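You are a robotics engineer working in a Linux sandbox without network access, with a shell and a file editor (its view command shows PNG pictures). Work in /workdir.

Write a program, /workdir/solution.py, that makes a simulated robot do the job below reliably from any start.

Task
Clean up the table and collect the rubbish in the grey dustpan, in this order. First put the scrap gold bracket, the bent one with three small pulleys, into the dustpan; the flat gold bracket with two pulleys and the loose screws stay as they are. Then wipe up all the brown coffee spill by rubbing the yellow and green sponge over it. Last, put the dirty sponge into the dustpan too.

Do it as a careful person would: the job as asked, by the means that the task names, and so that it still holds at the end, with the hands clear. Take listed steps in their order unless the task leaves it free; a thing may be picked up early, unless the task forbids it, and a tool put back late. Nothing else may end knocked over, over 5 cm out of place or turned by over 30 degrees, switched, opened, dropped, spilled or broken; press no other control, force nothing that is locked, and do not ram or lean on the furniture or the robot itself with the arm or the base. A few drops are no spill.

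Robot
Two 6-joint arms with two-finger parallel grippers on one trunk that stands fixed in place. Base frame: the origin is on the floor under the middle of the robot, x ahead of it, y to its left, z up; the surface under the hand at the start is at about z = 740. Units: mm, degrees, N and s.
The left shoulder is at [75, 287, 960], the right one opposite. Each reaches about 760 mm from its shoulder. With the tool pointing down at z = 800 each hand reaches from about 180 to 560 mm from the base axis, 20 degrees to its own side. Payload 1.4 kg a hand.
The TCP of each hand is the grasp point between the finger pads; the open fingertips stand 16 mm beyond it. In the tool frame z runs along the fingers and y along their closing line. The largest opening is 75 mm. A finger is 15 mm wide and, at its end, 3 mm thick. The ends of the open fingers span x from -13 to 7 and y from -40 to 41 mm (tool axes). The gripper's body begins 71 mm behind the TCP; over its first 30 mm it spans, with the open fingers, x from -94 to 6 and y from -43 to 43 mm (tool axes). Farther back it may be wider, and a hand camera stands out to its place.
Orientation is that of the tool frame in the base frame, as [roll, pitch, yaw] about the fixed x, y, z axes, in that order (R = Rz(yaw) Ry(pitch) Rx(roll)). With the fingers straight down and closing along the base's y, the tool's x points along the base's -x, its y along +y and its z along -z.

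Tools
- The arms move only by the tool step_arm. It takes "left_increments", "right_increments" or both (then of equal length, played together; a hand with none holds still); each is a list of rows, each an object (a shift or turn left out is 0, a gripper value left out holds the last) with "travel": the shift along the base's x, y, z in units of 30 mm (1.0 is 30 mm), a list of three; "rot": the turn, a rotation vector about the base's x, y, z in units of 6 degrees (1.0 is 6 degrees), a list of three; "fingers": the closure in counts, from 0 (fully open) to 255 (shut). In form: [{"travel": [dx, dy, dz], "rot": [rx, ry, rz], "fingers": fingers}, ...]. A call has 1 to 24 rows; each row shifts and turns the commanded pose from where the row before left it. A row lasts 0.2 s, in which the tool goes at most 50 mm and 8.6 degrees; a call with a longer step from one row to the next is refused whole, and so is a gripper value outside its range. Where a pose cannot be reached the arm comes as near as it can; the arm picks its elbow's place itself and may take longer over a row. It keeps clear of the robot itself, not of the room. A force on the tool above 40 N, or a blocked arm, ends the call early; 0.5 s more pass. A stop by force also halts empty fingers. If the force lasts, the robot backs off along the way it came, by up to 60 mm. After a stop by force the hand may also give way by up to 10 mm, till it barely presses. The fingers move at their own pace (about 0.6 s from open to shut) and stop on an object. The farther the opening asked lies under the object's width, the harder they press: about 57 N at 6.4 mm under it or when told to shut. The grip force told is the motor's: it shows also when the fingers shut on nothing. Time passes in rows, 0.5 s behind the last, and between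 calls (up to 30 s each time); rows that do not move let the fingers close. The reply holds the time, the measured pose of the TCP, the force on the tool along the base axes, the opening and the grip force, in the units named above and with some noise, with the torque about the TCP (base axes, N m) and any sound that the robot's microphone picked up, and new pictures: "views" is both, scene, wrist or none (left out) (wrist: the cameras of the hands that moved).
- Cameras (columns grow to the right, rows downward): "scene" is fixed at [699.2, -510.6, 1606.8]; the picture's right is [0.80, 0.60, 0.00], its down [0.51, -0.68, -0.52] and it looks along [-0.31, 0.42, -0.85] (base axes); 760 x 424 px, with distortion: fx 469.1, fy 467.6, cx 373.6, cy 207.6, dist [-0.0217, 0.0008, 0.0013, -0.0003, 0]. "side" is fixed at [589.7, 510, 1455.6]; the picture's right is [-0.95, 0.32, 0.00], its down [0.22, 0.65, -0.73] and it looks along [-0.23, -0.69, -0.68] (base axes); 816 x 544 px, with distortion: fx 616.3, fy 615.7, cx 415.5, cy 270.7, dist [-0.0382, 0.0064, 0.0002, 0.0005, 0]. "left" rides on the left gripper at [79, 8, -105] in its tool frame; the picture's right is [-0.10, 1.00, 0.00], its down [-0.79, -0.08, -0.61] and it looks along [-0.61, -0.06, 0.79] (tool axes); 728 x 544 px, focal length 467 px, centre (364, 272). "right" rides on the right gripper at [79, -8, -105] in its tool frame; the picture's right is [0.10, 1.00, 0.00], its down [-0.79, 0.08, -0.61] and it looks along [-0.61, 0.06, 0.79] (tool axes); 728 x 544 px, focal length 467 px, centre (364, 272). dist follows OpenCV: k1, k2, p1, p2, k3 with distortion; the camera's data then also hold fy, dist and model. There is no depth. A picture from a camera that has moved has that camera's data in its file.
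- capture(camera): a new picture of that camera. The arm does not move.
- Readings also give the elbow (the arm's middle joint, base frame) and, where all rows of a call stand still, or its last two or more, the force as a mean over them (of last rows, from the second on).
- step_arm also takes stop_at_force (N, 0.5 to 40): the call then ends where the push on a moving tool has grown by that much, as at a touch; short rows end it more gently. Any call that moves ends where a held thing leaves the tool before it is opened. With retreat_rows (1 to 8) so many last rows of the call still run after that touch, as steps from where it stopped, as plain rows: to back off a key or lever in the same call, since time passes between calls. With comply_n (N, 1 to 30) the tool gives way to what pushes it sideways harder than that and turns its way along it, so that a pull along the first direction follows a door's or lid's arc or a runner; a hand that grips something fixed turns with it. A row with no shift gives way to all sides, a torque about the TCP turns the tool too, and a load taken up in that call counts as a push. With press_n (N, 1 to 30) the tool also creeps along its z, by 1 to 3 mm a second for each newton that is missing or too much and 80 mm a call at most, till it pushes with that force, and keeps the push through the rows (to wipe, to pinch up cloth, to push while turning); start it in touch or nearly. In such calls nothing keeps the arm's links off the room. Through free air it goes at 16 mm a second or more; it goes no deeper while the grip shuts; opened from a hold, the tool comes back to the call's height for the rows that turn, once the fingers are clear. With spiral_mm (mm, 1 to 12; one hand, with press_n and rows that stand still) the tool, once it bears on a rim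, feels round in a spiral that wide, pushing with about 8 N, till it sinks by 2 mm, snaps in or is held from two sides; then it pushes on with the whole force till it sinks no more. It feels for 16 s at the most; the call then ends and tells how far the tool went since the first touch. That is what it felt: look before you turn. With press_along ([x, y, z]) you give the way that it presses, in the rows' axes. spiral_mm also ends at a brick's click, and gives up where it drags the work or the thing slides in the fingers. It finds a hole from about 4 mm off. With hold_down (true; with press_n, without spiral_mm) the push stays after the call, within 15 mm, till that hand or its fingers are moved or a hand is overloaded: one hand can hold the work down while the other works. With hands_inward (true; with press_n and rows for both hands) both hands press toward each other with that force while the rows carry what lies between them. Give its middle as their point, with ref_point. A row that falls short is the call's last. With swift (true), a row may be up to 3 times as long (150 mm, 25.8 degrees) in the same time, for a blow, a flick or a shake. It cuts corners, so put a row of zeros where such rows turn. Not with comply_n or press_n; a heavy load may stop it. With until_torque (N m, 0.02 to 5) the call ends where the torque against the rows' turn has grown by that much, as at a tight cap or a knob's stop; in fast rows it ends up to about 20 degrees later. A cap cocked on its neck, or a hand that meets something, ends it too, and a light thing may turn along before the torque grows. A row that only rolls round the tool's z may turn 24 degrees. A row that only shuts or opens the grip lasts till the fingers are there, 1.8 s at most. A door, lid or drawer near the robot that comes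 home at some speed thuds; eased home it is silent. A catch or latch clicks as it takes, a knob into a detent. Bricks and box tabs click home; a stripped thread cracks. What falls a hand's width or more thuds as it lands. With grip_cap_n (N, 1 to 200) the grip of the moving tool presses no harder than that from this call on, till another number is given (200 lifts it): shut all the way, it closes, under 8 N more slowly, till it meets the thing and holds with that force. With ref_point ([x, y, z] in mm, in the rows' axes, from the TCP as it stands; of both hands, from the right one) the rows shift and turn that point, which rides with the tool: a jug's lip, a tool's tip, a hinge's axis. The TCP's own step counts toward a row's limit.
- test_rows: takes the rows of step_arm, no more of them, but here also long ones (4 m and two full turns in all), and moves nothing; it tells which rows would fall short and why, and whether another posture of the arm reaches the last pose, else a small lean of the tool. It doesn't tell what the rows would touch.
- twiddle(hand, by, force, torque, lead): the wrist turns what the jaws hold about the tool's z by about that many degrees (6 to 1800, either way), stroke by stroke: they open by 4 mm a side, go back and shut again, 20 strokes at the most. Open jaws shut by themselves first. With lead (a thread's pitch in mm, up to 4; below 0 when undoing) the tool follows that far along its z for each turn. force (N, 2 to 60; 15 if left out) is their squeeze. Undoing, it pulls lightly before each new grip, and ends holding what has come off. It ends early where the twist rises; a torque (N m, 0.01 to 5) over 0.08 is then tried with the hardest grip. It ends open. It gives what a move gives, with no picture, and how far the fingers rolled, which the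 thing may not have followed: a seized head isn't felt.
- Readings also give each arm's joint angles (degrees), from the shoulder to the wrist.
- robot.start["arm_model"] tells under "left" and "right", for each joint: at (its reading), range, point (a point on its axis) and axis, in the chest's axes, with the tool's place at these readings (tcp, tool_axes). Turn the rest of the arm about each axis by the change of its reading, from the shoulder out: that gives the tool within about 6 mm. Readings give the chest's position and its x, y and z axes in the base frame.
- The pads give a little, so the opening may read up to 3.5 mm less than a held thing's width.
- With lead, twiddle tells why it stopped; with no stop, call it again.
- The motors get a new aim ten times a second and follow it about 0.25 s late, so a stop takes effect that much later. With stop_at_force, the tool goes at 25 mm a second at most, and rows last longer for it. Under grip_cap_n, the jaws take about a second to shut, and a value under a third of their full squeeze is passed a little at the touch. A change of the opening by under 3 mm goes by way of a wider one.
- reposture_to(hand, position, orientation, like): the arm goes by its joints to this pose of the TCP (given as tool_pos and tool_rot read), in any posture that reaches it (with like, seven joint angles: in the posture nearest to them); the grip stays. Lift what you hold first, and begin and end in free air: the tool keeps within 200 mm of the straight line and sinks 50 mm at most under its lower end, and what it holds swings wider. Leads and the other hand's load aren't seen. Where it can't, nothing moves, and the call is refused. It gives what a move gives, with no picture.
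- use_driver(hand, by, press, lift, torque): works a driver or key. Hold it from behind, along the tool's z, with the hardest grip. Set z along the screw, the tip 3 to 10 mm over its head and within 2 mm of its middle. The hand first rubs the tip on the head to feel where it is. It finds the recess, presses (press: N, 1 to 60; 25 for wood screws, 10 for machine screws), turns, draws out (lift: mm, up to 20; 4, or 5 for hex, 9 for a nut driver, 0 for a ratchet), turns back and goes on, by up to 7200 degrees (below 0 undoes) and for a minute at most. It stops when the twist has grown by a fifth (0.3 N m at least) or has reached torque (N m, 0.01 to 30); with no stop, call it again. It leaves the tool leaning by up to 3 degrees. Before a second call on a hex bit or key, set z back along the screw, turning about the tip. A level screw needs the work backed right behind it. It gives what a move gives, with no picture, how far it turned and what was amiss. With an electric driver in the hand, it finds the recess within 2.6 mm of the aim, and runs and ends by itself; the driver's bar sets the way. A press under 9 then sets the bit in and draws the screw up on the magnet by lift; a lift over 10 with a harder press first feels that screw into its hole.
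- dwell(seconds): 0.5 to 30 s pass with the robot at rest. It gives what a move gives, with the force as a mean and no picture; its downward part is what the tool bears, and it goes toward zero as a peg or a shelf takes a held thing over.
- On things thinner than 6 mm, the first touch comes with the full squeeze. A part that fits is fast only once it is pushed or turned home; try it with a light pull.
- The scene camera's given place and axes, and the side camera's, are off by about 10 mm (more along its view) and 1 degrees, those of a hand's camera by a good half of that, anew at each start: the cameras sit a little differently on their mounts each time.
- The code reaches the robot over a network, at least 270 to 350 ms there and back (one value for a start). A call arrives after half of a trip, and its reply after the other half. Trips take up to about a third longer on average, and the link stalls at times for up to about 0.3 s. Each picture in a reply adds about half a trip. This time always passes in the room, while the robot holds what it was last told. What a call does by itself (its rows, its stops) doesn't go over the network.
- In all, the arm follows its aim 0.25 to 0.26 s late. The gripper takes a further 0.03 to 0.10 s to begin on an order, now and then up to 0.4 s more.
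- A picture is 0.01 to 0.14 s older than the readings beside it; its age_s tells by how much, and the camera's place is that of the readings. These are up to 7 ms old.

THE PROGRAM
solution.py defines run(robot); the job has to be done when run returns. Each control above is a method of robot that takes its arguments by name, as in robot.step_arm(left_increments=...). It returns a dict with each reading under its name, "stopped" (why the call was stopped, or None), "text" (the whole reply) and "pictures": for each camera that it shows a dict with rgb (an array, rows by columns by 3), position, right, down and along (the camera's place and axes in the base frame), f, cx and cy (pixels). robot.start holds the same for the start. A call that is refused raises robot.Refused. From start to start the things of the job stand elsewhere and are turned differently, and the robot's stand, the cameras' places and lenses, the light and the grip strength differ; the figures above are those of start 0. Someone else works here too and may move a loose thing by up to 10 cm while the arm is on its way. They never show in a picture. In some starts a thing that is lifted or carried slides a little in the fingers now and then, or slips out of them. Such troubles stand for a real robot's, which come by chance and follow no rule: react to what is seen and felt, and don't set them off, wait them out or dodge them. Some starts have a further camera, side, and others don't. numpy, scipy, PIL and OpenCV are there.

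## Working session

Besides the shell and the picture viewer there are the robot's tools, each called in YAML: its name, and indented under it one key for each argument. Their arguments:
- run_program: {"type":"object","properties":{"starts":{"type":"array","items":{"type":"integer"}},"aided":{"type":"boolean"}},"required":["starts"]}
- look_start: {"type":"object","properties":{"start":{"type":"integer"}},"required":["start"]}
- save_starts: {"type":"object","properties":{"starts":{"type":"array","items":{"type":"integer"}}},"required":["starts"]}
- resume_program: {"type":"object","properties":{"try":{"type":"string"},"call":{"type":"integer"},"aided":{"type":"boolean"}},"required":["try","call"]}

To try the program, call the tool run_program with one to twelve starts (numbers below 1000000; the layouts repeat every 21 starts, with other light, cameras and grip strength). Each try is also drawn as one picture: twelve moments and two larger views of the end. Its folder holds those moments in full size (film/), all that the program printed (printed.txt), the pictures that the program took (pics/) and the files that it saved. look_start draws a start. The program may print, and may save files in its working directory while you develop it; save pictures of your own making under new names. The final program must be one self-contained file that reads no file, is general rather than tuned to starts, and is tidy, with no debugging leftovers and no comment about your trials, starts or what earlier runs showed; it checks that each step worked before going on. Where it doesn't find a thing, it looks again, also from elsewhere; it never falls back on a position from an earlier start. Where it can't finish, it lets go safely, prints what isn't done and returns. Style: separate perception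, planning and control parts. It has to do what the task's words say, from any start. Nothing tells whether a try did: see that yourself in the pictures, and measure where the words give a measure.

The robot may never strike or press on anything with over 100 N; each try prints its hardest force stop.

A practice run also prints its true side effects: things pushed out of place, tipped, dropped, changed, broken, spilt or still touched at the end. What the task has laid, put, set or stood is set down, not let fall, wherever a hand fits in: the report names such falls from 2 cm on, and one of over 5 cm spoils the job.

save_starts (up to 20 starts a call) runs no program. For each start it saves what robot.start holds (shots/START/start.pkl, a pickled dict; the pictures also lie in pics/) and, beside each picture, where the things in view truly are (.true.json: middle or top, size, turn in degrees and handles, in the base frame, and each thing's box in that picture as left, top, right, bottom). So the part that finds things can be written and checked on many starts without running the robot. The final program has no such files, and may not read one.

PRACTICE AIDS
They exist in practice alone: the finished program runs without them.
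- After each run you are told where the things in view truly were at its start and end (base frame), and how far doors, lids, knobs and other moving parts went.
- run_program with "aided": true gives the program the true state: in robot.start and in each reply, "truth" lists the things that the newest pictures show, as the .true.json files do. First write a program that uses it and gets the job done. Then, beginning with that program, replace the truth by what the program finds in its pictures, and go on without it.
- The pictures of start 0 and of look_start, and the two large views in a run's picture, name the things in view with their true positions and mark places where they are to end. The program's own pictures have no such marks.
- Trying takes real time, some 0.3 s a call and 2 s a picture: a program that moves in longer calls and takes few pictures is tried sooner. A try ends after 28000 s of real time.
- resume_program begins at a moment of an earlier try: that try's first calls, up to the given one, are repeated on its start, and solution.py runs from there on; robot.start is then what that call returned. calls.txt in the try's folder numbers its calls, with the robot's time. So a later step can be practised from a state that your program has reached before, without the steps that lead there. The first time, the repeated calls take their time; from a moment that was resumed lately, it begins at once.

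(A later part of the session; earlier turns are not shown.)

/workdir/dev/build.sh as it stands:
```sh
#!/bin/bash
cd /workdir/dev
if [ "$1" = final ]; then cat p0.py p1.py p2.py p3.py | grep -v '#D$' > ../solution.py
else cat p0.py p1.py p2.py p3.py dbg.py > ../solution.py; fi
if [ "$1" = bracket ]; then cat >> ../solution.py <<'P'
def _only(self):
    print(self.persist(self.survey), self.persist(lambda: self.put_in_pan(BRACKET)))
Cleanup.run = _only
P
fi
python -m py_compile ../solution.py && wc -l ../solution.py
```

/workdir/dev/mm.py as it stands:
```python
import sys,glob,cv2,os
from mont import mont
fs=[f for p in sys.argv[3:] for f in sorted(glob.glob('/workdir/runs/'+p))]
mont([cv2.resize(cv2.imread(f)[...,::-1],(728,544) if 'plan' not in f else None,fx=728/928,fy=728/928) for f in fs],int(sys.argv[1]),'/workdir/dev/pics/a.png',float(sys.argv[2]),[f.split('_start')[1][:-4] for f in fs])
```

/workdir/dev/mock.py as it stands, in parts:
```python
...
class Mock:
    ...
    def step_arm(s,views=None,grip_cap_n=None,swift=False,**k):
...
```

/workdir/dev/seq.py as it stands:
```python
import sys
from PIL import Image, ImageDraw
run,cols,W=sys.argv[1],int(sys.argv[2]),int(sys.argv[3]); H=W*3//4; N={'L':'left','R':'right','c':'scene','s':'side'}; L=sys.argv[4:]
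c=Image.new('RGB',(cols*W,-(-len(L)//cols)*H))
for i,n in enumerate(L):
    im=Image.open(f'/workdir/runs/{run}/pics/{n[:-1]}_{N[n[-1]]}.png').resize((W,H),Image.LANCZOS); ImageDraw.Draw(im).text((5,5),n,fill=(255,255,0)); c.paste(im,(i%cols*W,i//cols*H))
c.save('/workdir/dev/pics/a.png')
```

View /workdir/dev/pics/a.png

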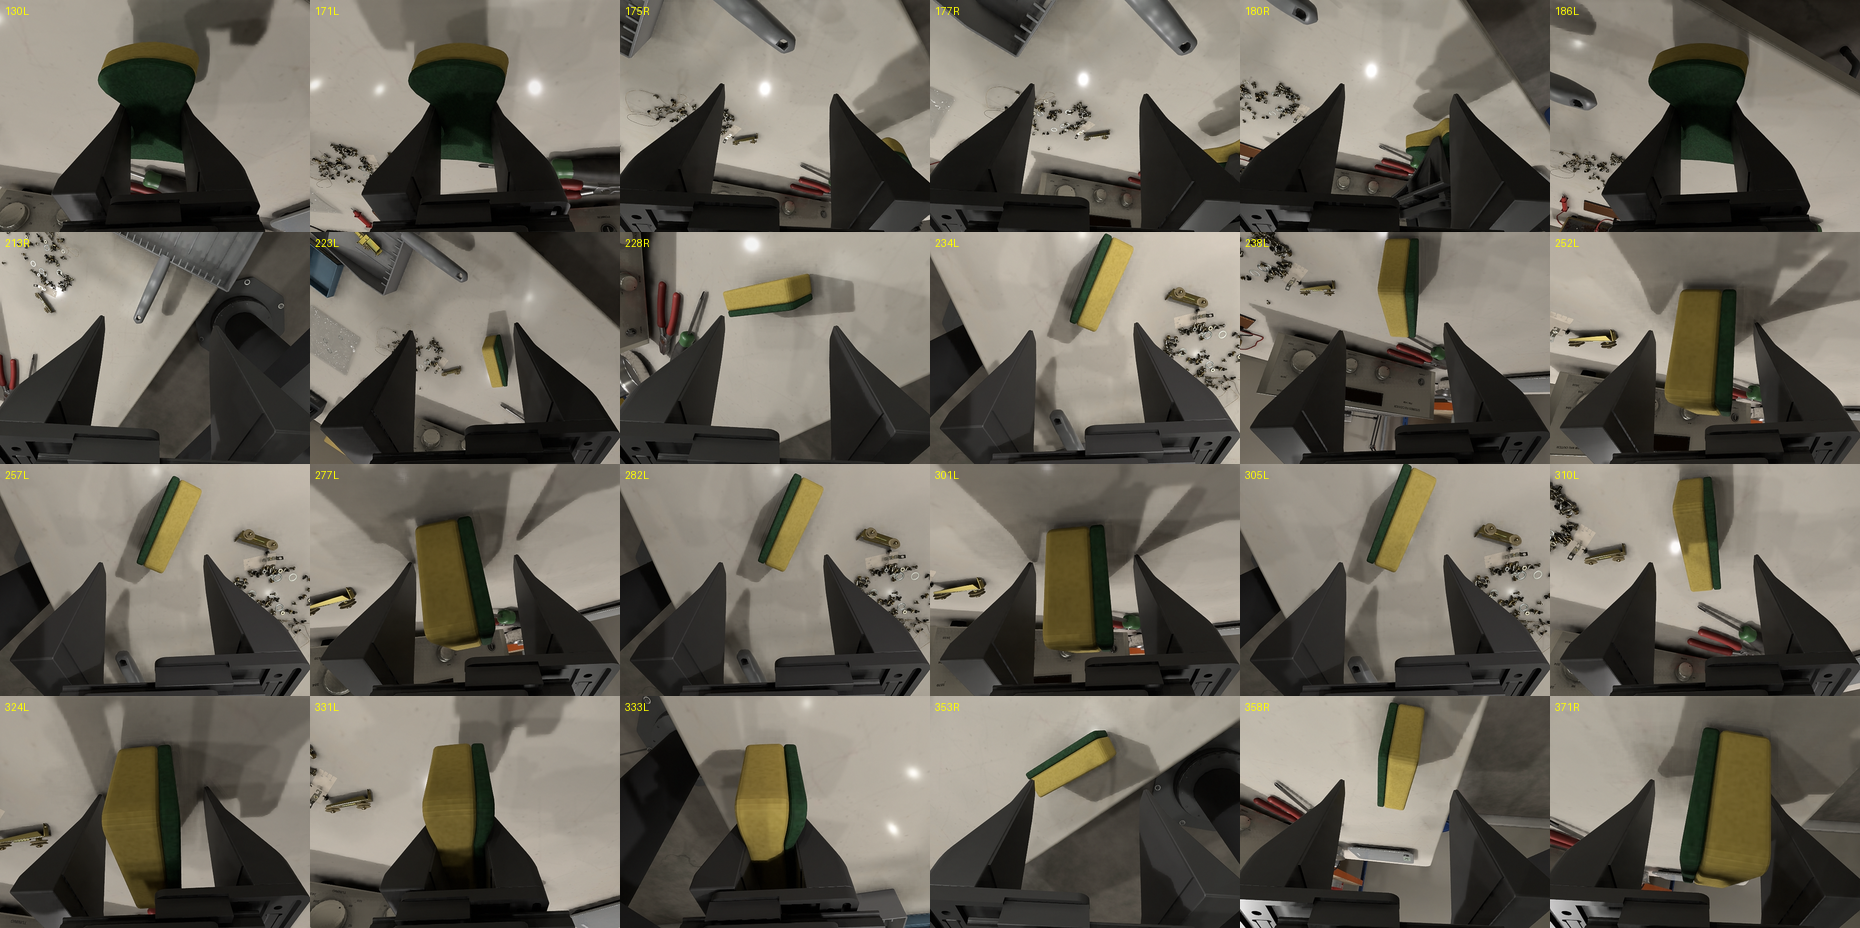

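```bash
cd /workdir/dev; python seq.py 090_start202 3 600 202s 203c 206R 209s 210c 229s; sed -n 150,180p ../runs/090_start202/calls.txt | sed 's/ s step_arm//; s/ s capture/c/' | tr '\n' ','
```

```text
150 241.7,151 242.7,152 245.9,153 247.0,154 250.0,155 255.2,156 255.6c,157 256.1c,158 262.9,159 263.9,160 265.3,161 266.3,162 267.3,163 268.4,164 269.4,165 270.4,166 271.4,167 272.4,168 273.4,169 274.4,170 275.4,171 276.5,172 278.3,173 279.9,174 280.2c,175 280.7c,176 284.7,177 290.2,178 291.2,179 296.8,180 297.1c,
```

View /workdir/dev/pics/a.png

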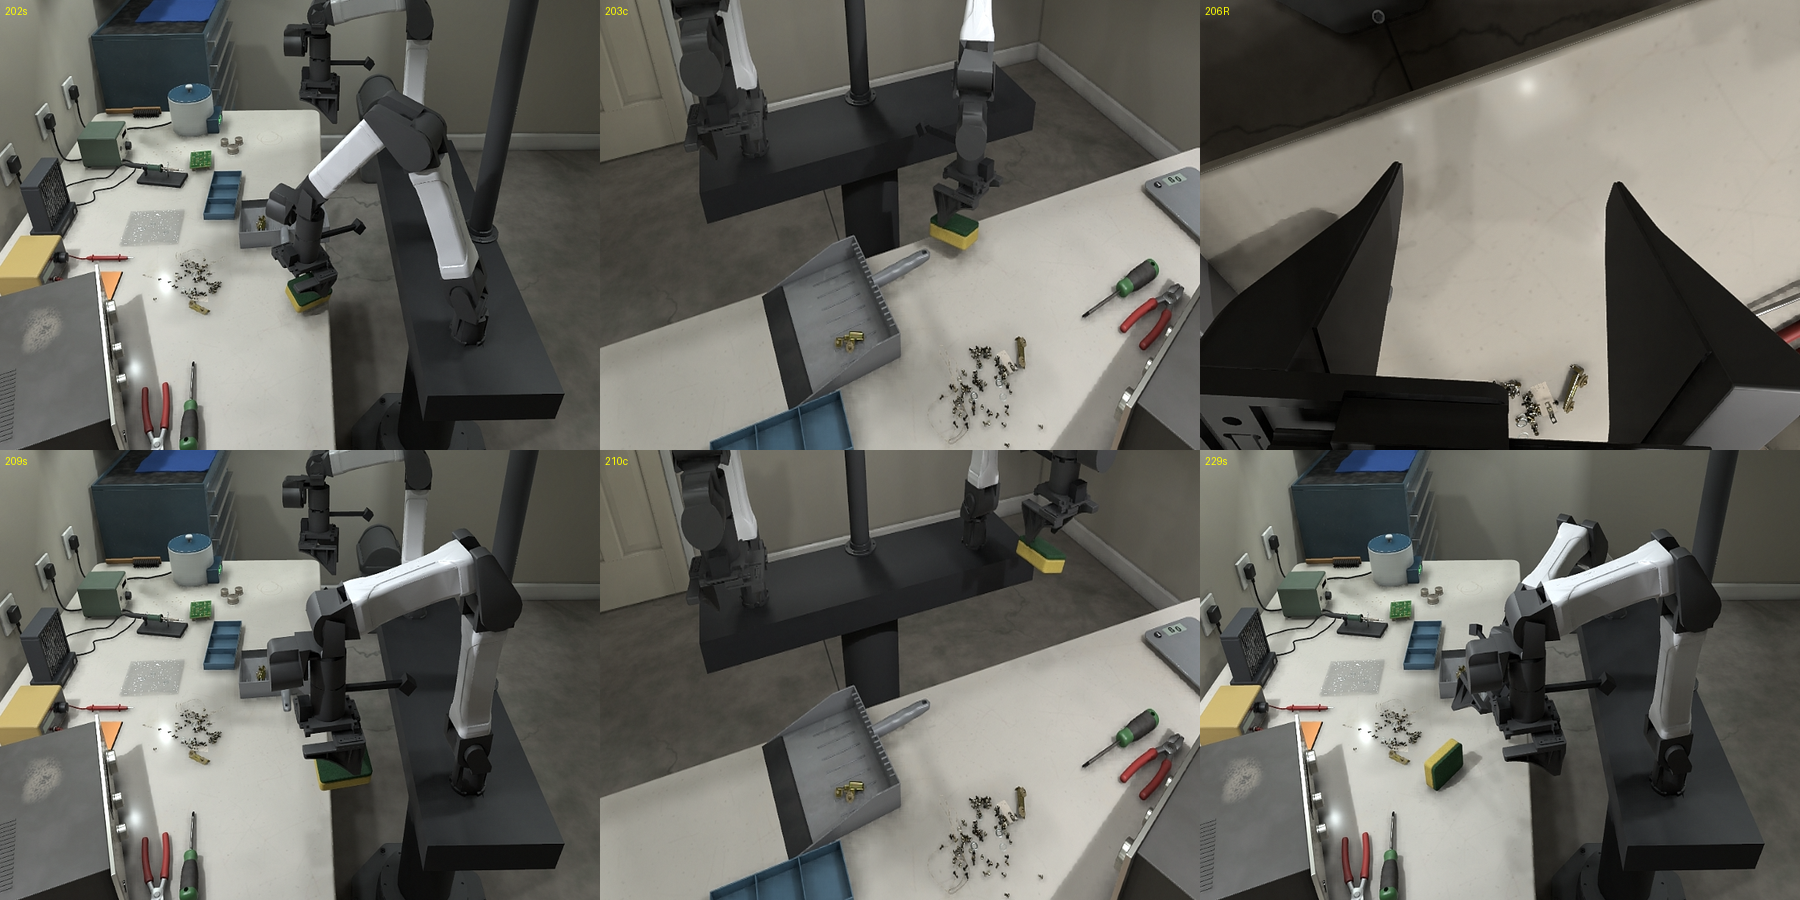

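```bash
cd /workdir; cat > solution.py <<'E'
import numpy as np
def show(tag, r):
    T = [t for t in r.get('truth') or [] if t['name']=='sponge']
    print(tag, r['left_tool_pos'], r['left_tool_rot'] if tag=='start' else '', 'w', r['left_width'], r['left_grip_force'], r.get('stopped') or '', [(t['centre'],t['top_z']) for t in T], flush=True)
def run(robot):
    def go(tag, rows, **k): r = robot.step_arm(left_increments=rows, views='wrist', **k); show(tag, r); return r
    go('start', [{}])
    go('open', [{'fingers':0},{},{},{}], grip_cap_n=25.0)
    for i in range(4): go('up', [{'travel':[0,0,.5]}])
E
```

```text
(no output)
```

resume_program:
  try: "090_start202"
  call: 171
  aided: true

```text
start 202: the program ran to its end; ended at 284 s after 6 calls; force stops 0; side effects: dust sponge is still touched; picture: runs/091_start202/film.png
truly, at the start (base frame, mm): three pulley bracket middle [604.0, -140.0, 753.0], turned 94.0 degrees; dustpan middle [445.0, -232.0, 772.0], turned -90.0 degrees; sponge middle [428.0, 301.0, 756.0]; dial cord pulley middle [603.0, -146.0, 747.0], turned to -0.0 degrees (shut 0.0, open 360.0); dial cord pulley middle [604.0, -162.0, 744.0], turned to 0.0 degrees (shut 0.0, open 360.0); dial cord pulley middle [613.0, -142.0, 756.0], turned to -0.0 degrees (shut 0.0, open 360.0)
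truly, at the end (base frame, mm): three pulley bracket middle [505.0, -186.0, 756.0], turned 88.0 degrees; dustpan middle [437.0, -156.0, 772.0], turned -85.0 degrees; sponge middle [371.0, 90.0, 788.0]; 7 mm pan head screw middle [599.0, 53.0, 742.0], turned 179.0 degrees; 8 mm pan head screw middle [606.0, 53.0, 746.0], turned 52.0 degrees; dial cord pulley middle [620.0, 122.0, 749.0], turned to -0.0 degrees (shut 0.0, open 360.0); two pulley bracket middle [629.0, 110.0, 746.0], turned -90.0 degrees; dial pointer carriage middle [638.0, 79.0, 747.0], turned -86.0 degrees; dial cord pulley middle [649.0, 101.0, 749.0], turned to -0.0 degrees (shut 0.0, open 360.0); split washer middle [629.0, -16.0, 740.0], turned -28.0 degrees; 5 mm pan head screw middle [640.0, -16.0, 742.0], turned -66.0 degrees; 5 mm pan head screw middle [636.0, -37.0, 742.0], turned -81.0 degrees; 6 mm pan head screw middle [639.0, -31.0, 742.0], turned -65.0 degrees; 12.8 mm crowned washer middle [661.0, 48.0, 740.0], turned -73.0 degrees; 5 mm pan head screw middle [644.0, -29.0, 742.0], turned 14.0 degrees; dial cord pulley middle [512.0, -189.0, 751.0], turned to -900.0 degrees (shut 0.0, open 360.0)
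truly, parts that move: dial cord pulley turns from 0 (shut) to 360 (open) degrees: -0 at the start, -0 to -0 on the way, -0 at the end; dial cord pulley turns from 0 (shut) to 360 (open) degrees: 0 at the start, 0 to 0 on the way, 0 at the end; dial cord pulley turns from 0 (shut) to 360 (open) degrees: -0 at the start, -0 to -0 on the way, -0 at the end; dial cord pulley turns from 0 (shut) to 360 (open) degrees: -0 at the start, -0 to -0 on the way, -0 at the end; dial cord pulley turns from 0 (shut) to 360 (open) degrees: -0 at the start, -0 to -0 on the way, -0 at the end; receiver volume knob turns from 0 (shut) to 270 (open) degrees: 0 at the start, 0 to 0 on the way, 0 at the end; receiver band knob turns from 0 (shut) to 120 (open) degrees: 0 at the start, 0 to 0 on the way, 0 at the end; receiver tuning knob turns from 0 (shut) to 270 (open) degrees: 0 at the start, 0 to 0 on the way, 0 at the end
start [363.7, 81.3, 769.3] [-170.5, 8.1, -149.0] w 36.4 8.8  [([376.0, 92.0, 756.0], 773.0)]
open [362.6, 82.0, 769.3]  w 74.7 0.1  [([376.0, 92.0, 756.0], 772.0)]
up [356.0, 86.7, 776.3]  w 74.7 0.0  [([373.0, 94.0, 758.0], 775.0)]
up [355.2, 86.5, 792.2]  w 74.7 0.0  [([369.0, 92.0, 762.0], 783.0)]
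up [355.5, 86.3, 806.8]  w 74.7 0.0  [([371.0, 89.0, 772.0], 799.0)]
up [355.8, 86.5, 822.4]  w 74.7 0.1  [([371.0, 88.0, 786.0], 814.0)]
```

```bash
cd /workdir/dev; ./build.sh final; python mm.py 3 0.7 '091_start202/pics/*_left.png'
```

```text
1808 ../solution.py
```

View /workdir/dev/pics/a.png

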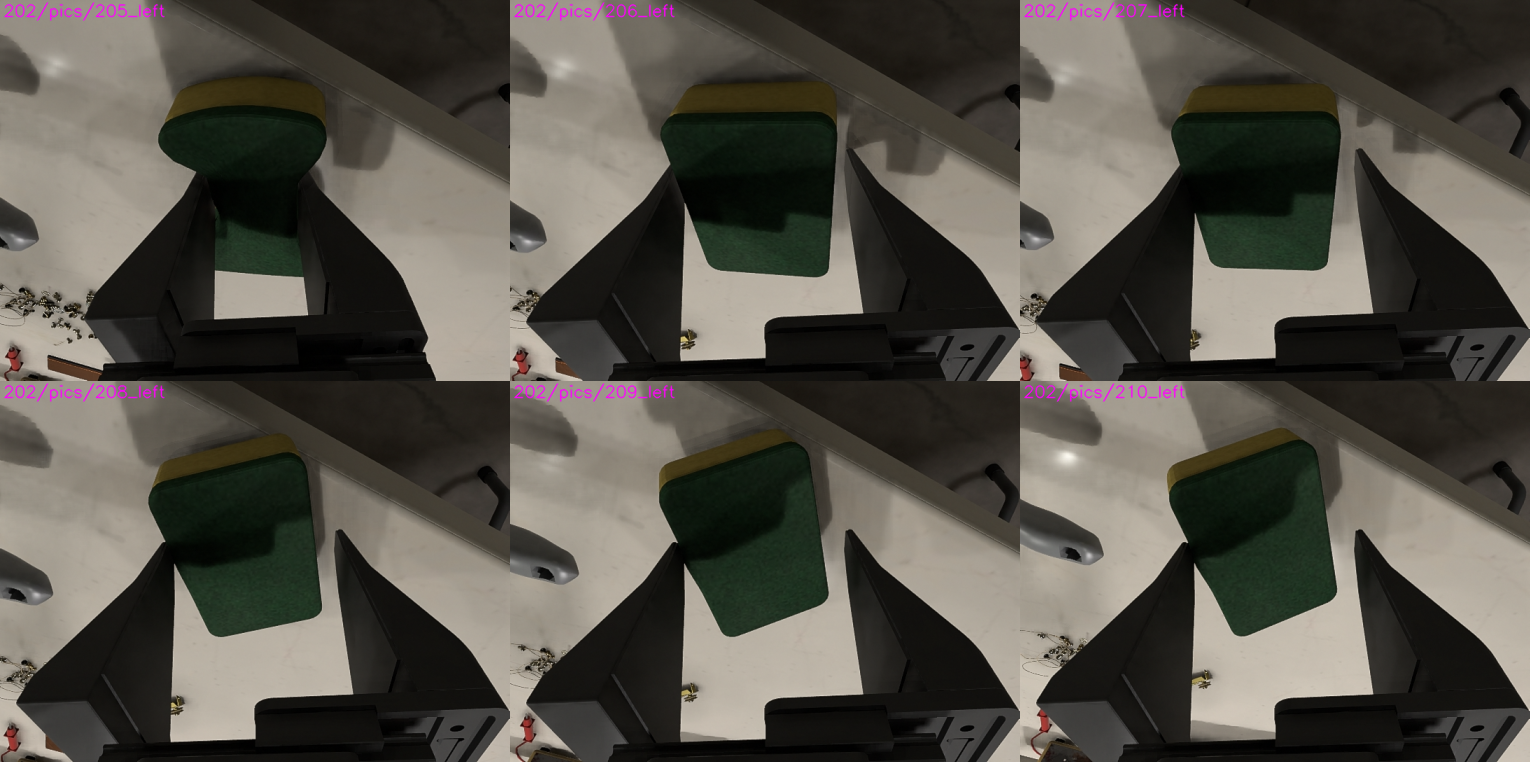

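```bash
cd /workdir; cat > dev/probe2.py <<'E'
import numpy as np
from scipy.spatial.transform import Rotation
def run(robot):
    def go(rows, **k): return robot.step_arm(left_increments=rows, **k)
    R = Rotation.from_euler('xyz', robot.start['left_tool_rot'], degrees=True).as_matrix()
    tr = lambda v: {'travel': (np.array(v, float)/30).tolist()}
    def stuck(tag):
        r = go([tr([0,0,15])]*4, views='wrist'); T = [t['centre'] for t in r['truth'] if t['name']=='sponge']
        print(tag, r['left_tool_pos'], T, r['stopped'] or '', flush=True)
        if T[0][2] < 762: return False
        go([tr([0,0,-15])]*4); return True
    fing = lambda f: go([{'fingers':f},{},{},{}], grip_cap_n=25.0)
    S = dict(
        shake=lambda: go([{'rot': (R[:,2]*a/6).tolist()} for a in (12,*[-24,24]*9,-12,0)], swift=True),
        regrip=lambda: (fing(135), fing(0)),
        hard=lambda: (fing(255), fing(0)),
        press=lambda: (go([tr([0,0,-8])]*3), go([tr([0,0,8])]*3)),
        along=lambda: go([tr(R[:,0]*[1,1,0]*a) for a in (20,*[-40,40]*5,-20,0)], swift=True),
        across=lambda: go([tr(R[:,1]*[1,1,0]*a) for a in (20,*[-40,40]*5,-20,0)], swift=True))
    fing(0)
    for name in ORDER:
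        S[name]()
        if not stuck(name): break
E
(echo "ORDER='shake press regrip along across hard'.split()"; cat dev/probe2.py) > solution.py
```

```text
(no output)
```

resume_program:
  try: "090_start202"
  call: 171
  aided: true

```text
start 202: the program ran to its end; ended at 285 s after 3 calls; force stops 0; side effects: none; picture: runs/092_start202/film.png
truly, at the start (base frame, mm): three pulley bracket middle [604.0, -140.0, 753.0], turned 94.0 degrees; dustpan middle [445.0, -232.0, 772.0], turned -90.0 degrees; sponge middle [428.0, 301.0, 756.0]; dial cord pulley middle [603.0, -146.0, 747.0], turned to -0.0 degrees (shut 0.0, open 360.0); dial cord pulley middle [604.0, -162.0, 744.0], turned to 0.0 degrees (shut 0.0, open 360.0); dial cord pulley middle [613.0, -142.0, 756.0], turned to -0.0 degrees (shut 0.0, open 360.0)
truly, at the end (base frame, mm): three pulley bracket middle [505.0, -186.0, 756.0], turned 88.0 degrees; dustpan middle [437.0, -156.0, 772.0], turned -85.0 degrees; sponge middle [385.0, 70.0, 756.0]; 7 mm pan head screw middle [599.0, 53.0, 742.0], turned 179.0 degrees; 8 mm pan head screw middle [606.0, 53.0, 746.0], turned 52.0 degrees; dial cord pulley middle [620.0, 122.0, 749.0], turned to -0.0 degrees (shut 0.0, open 360.0); two pulley bracket middle [629.0, 110.0, 746.0], turned -90.0 degrees; dial pointer carriage middle [638.0, 79.0, 747.0], turned -86.0 degrees; dial cord pulley middle [649.0, 101.0, 749.0], turned to -0.0 degrees (shut 0.0, open 360.0); split washer middle [629.0, -16.0, 740.0], turned -28.0 degrees; 5 mm pan head screw middle [640.0, -16.0, 742.0], turned -66.0 degrees; 5 mm pan head screw middle [636.0, -37.0, 742.0], turned -81.0 degrees; 6 mm pan head screw middle [639.0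, -31.0, 742.0], turned -65.0 degrees; 12.8 mm crowned washer middle [661.0, 48.0, 740.0], turned -73.0 degrees; 5 mm pan head screw middle [644.0, -29.0, 742.0], turned 14.0 degrees; dial cord pulley middle [512.0, -189.0, 751.0], turned to -900.0 degrees (shut 0.0, open 360.0)
truly, parts that move: dial cord pulley turns from 0 (shut) to 360 (open) degrees: -0 at the start, -0 to -0 on the way, -0 at the end; dial cord pulley turns from 0 (shut) to 360 (open) degrees: 0 at the start, 0 to 0 on the way, 0 at the end; dial cord pulley turns from 0 (shut) to 360 (open) degrees: -0 at the start, -0 to -0 on the way, -0 at the end; dial cord pulley turns from 0 (shut) to 360 (open) degrees: -0 at the start, -0 to -0 on the way, -0 at the end; dial cord pulley turns from 0 (shut) to 360 (open) degrees: -0 at the start, -0 to -0 on the way, -0 at the end; dial cord pulley turns from 0 (shut) to 360 (open) degrees: -900 at the start, -900 to -900 on the way, -900 at the end
shake [357.5, 86.6, 821.7] [[385.0, 70.0, 756.0]]
```

```bash
cd /workdir/dev; ./build.sh final
```

```text
1808 ../solution.py
```

```bash
cd /workdir; (echo "ORDER='regrip press hard along shake shake'.split()"; cat dev/probe2.py) > solution.py
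```

```text
(no output)
```

resume_program:
  try: "090_start202"
  call: 171
  aided: true

```text
start 202: the program ran to its end; ended at 292 s after 8 calls; force stops 0; side effects: none; picture: runs/093_start202/film.png
truly, at the start (base frame, mm): three pulley bracket middle [604.0, -140.0, 753.0], turned 94.0 degrees; dustpan middle [445.0, -232.0, 772.0], turned -90.0 degrees; sponge middle [428.0, 301.0, 756.0]; dial cord pulley middle [603.0, -146.0, 747.0], turned to -0.0 degrees (shut 0.0, open 360.0); dial cord pulley middle [604.0, -162.0, 744.0], turned to 0.0 degrees (shut 0.0, open 360.0); dial cord pulley middle [613.0, -142.0, 756.0], turned to -0.0 degrees (shut 0.0, open 360.0)
truly, at the end (base frame, mm): three pulley bracket middle [505.0, -186.0, 756.0], turned 88.0 degrees; dustpan middle [437.0, -156.0, 772.0], turned -85.0 degrees; sponge middle [391.0, 63.0, 756.0]; 8 mm pan head screw middle [606.0, 53.0, 746.0], turned 52.0 degrees; dial cord pulley middle [620.0, 122.0, 749.0], turned to -0.0 degrees (shut 0.0, open 360.0); two pulley bracket middle [629.0, 110.0, 746.0], turned -90.0 degrees; dial pointer carriage middle [638.0, 79.0, 747.0], turned -86.0 degrees; dial cord pulley middle [649.0, 101.0, 749.0], turned to -0.0 degrees (shut 0.0, open 360.0); split washer middle [629.0, -16.0, 740.0], turned -28.0 degrees; 5 mm pan head screw middle [640.0, -16.0, 742.0], turned -66.0 degrees; 5 mm pan head screw middle [636.0, -37.0, 742.0], turned -81.0 degrees; 6 mm pan head screw middle [639.0, -31.0, 742.0], turned -65.0 degrees; 12.8 mm crowned washer middle [661.0, 48.0, 740.0], turned -73.0 degrees; 5 mm pan head screw middle [644.0, -29.0, 742.0], turned 14.0 degrees; dial cord pulley middle [512.0,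 -189.0, 751.0], turned to -900.0 degrees (shut 0.0, open 360.0); snapped dial cord middle [647.0, -46.0, 751.0]
truly, parts that move: dial cord pulley turns from 0 (shut) to 360 (open) degrees: -0 at the start, -0 to -0 on the way, -0 at the end; dial cord pulley turns from 0 (shut) to 360 (open) degrees: 0 at the start, 0 to 0 on the way, 0 at the end; dial cord pulley turns from 0 (shut) to 360 (open) degrees: -0 at the start, -0 to -0 on the way, -0 at the end; dial cord pulley turns from 0 (shut) to 360 (open) degrees: -0 at the start, -0 to -0 on the way, -0 at the end; dial cord pulley turns from 0 (shut) to 360 (open) degrees: -0 at the start, -0 to -0 on the way, -0 at the end; dial cord pulley turns from 0 (shut) to 360 (open) degrees: -900 at the start, -900 to -900 on the way, -900 at the end
regrip [356.0, 86.1, 822.1] [[374.0, 92.0, 790.0]] 
press [355.6, 85.8, 822.7] [[391.0, 63.0, 756.0]]
```

```bash
cd /workdir/dev; ./build.sh final; grep -n "SPONGE\|LIFT_HEIGHT\|HOVER\|RANGE_DOUBT\|ATTEMPTS" p0.py; grep -n "^def \|^class " p1.py; sed -n '/^def rides_along/,/^$/p' p1.py
```

```text
1808 ../solution.py
35:SPONGE_SIZE = (94.0, 64.0, 32.0)
36:SPONGE_CORNER = 7.5
59:RANGE_DOUBT = 3.0
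62:HOVER_CLEARANCE = 20.0
65:LIFT_HEIGHT = 72.0
75:ATTEMPTS = 8
5:def disc(radius):
10:def opened(mask, radius):
14:def closed(mask, radius):
18:def grown(mask, radius):
22:def picture_axes(picture):
26:class View:
114:def principal_box(points, smear):
126:def find_spills(view):
139:def follow_spill(view, spill):
153:def complete_spill(view, spill):
159:def find_stains(view, spill):
178:def fit_sponge(view, pixels, size, corner, yaws):
196:def find_sponges(view, last=None):
223:def bracket_shape(rest):
233:def fit_bracket(view, guesses, steps):
255:def find_brackets(view, last=None):
290:class PanMatcher:
347:def find_dustpans(*views):
358:def find_threads(view):
368:def find_clutter(view, known_parts):
380:def rides_along(before, after, space):
388:def find_fingertips(views, expected, darkness):
406:class Shot:
414:class HandEye:
def rides_along(before, after, space):
    """Whether a gold thing in that space looks the same to a hand's camera after a move."""
    mask = before.gold() & (before.silhouette(space) > 0)
    details = [(view.light - cv2.blur(view.light, (15, 15)))[mask] for view in (before, after)]
    note("rides", mask.sum(), np.corrcoef(details)[0, 1] if mask.sum() > 9 else 0)  #D
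    return mask.sum() > 1500 and np.corrcoef(details)[0, 1] > 0.62
```

```bash
cd /workdir/dev; sed -n 26,112p p1.py; sed -n 178,221p p1.py
```

```text
class View:
    """A picture with its camera's place, and its colours measured against the table's own."""

    def __init__(self, picture, origin, axes, white=None):
        self.origin, self.axes = np.asarray(origin, float), axes
        self.focal = np.array([picture["f"], picture.get("fy", picture["f"])])
        self.middle = np.array([picture["cx"], picture["cy"]]) - 0.5
        self.radial = np.asarray(picture.get("dist", (0.0, 0.0)), float)[:2]
        rgb = cv2.GaussianBlur(np.asarray(picture["rgb"], np.float32), (0, 0), 0.8)
        self.visible = np.zeros(rgb.shape[:2], np.uint8)
        self.visible[1:-1, 1:-1] = 1
        table = self._table_colour(rgb)
        self.white = table / table.mean() if white is None else white
        logs = np.log(rgb / self.white + 6).astype(np.float32)
        self.red = logs[..., 0] - logs[..., 1]
        self.yellow = logs[..., 1] - logs[..., 2]
        self.warm = self.red + self.yellow
        self.light = (rgb.mean(axis=2) / table.mean()).astype(np.float32)

    def _table_colour(self, rgb):
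        grid = Grid(WORK_LOW, WORK_HIGH, 6.0)
        colours = self.top_down(rgb, grid)[self.top_down(self.visible, grid) > 0]
        if len(colours) < 100:
            colours = rgb[::8, ::8].reshape(-1, 3)
        light = colours.sum(axis=1)
        return np.median(colours[light >= np.median(light)], axis=0) + 1e-3

    def _stretch(self, flat):
        squared = np.minimum(np.sum(flat ** 2, axis=-1, keepdims=True), 2.0)
        return 1 + self.radial[0] * squared + self.radial[1] * squared ** 2

    def project(self, points):
        local = (np.asarray(points, float) - self.origin) @ self.axes
        flat = local[..., :2] / np.maximum(local[..., 2:], 5.0)
        return flat * self._stretch(flat) * self.focal + self.middle

    def rays(self, pixels):
        flat = bent = (np.asarray(pixels, float) - self.middle) / self.focal
        for _ in range(3):
            flat = bent / self._stretch(flat)
        return np.concatenate([flat, np.ones_like(flat[..., :1])], axis=-1) @ self.axes.T

    def to_plane(self, pixels, z=TABLE_Z):
        rays = self.rays(pixels)
        return self.origin + rays * (z - self.origin[2]) / np.minimum(rays[..., 2:], -1e-3)

    def top_down(self, layer, grid, z=TABLE_Z):
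        pixels = self.project(grid.points(z)).astype(np.float32)
        return cv2.remap(layer, pixels[..., 0], pixels[..., 1], cv2.INTER_LINEAR)

    def pixel_size(self, point):
        return (point - self.origin) @ self.axes[:, 2] / self.focal[0]

    def silhouette(self, *parts):
        """A mask of convex parts, each given by its corners."""
        mask = np.zeros_like(self.visible)
        for corners in parts:
            pixels = np.clip(self.project(corners), -4000, 4000)
            cv2.fillConvexPoly(mask, cv2.convexHull(np.int32(pixels * 4)), 1, shift=2)
        return mask

    def filled(self, outline):
        return cv2.fillPoly(np.zeros_like(self.visible), [outline], 1) > 0

    def hide(self, parts, margin):
        self.visible[grown(self.silhouette(*parts), margin)] = 0

    def share_in_sight(self, thing):
        return cv2.mean(self.visible, self.silhouette(*thing.parts() or [thing.points()]))[0]

    def outlines(self, mask):
        """The outline of each patch of a mask, and which of its points are true edges."""
        clear = cv2.erode(self.visible, disc(2))
        found, _ = cv2.findContours(np.uint8(mask) & self.visible, cv2.RETR_EXTERNAL,
                                    cv2.CHAIN_APPROX_NONE)
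        found = [outline[:, 0] for outline in found if len(outline) >= 12]
        return [(outline, clear[outline[:, 1], outline[:, 0]] > 0) for outline in found]

    def coffee(self):
        return (self.red > 0.2) & (self.yellow > self.red) & (self.yellow < 3.5 * self.red)

    def green(self):
        return (self.red < -0.15) & (self.yellow > 0.08)

    def gold(self):
        return (self.yellow > 0.15) & (np.abs(self.red) < 0.06 + 0.18 * self.yellow)

def fit_sponge(view, pixels, size, corner, yaws):
    """Fits a rounded box on the table to edge pixels; gives it and its mean misfit."""
    levels = np.array([view.to_plane(pixels, TABLE_Z + z) for z in np.linspace(1, size[2], 9)])
    core = np.array(size[:2]) / 2 - corner

    def misfit(pose):
        x, y, yaw, swell = pose
        beyond = np.abs((levels - [x, y, 0]) @ turn("Z", yaw))[..., :2] - core
        distance = np.linalg.norm(np.maximum(beyond, 0), axis=-1) + np.minimum(beyond.max(-1), 0)
        return np.append(distance.min(axis=0) - corner - swell, [swell / 2] * (len(pixels) // 4))

    x, y, _ = levels[4].mean(axis=0)
    best = min((least_squares(misfit, [x, y, yaw, 0.0], loss="soft_l1", max_nfev=30)
                for yaw in yaws), key=lambda fit: fit.cost)
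    sponge = Thing(at_height(best.x, TABLE_Z + size[2] / 2), best.x[2], size)
    return sponge, float(np.mean(np.minimum(np.abs(best.fun), 20)))


def find_sponges(view, last=None):
    """Patches with the sponge's colours and shape, lying flat or on a long side; best first."""
    green, yellow = view.green(), view.gold() & (view.yellow > 0.3)
    length, width, height = SPONGE_SIZE
    yaws = (0.0, 45.0, 90.0, 135.0) if last is None else (last.yaw,)
    found = []
    for outline, true in view.outlines(opened(closed(green | yellow, 2), 2)):
        points = view.to_plane(outline, TABLE_Z + height / 2)
        middle = points.mean(axis=0)
        if not in_work_area(middle) or not 2500 < flat_area(points) < 25000 or true.sum() < 20:
            continue
        pad = opened(view.filled(outline) & green, 1) > 0
        # The scouring pad's green is a bluish one, though less so in deep shade.
        most_yellow = -view.red[pad] * np.interp(view.light[pad], [0.2, 0.3], [1.1, 0.85])
        if pad.any() and np.mean(view.yellow[pad] < most_yellow) < 0.5:
            continue
        pixels = outline[true][::max(1, true.sum() // 120)]
        flat = fit_sponge(view, pixels, SPONGE_SIZE, SPONGE_CORNER, yaws)
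        on_edge = fit_sponge(view, pixels, (length, height, width), 2.0, yaws)
        stands_on_edge = last.size != SPONGE_SIZE if last else on_edge[1] < 0.5 * flat[1]
        sponge, misfit = on_edge if stands_on_edge else flat
        mottling = np.std(np.log(view.light[pad])) if pad.any() else 0.2
        if misfit < 6.0:
            found.append((misfit + 10 * mottling, replace(sponge, whole=true.mean() > 0.6)))
    return [sponge for _, sponge in sorted(found, key=lambda pair: pair[0])]
```

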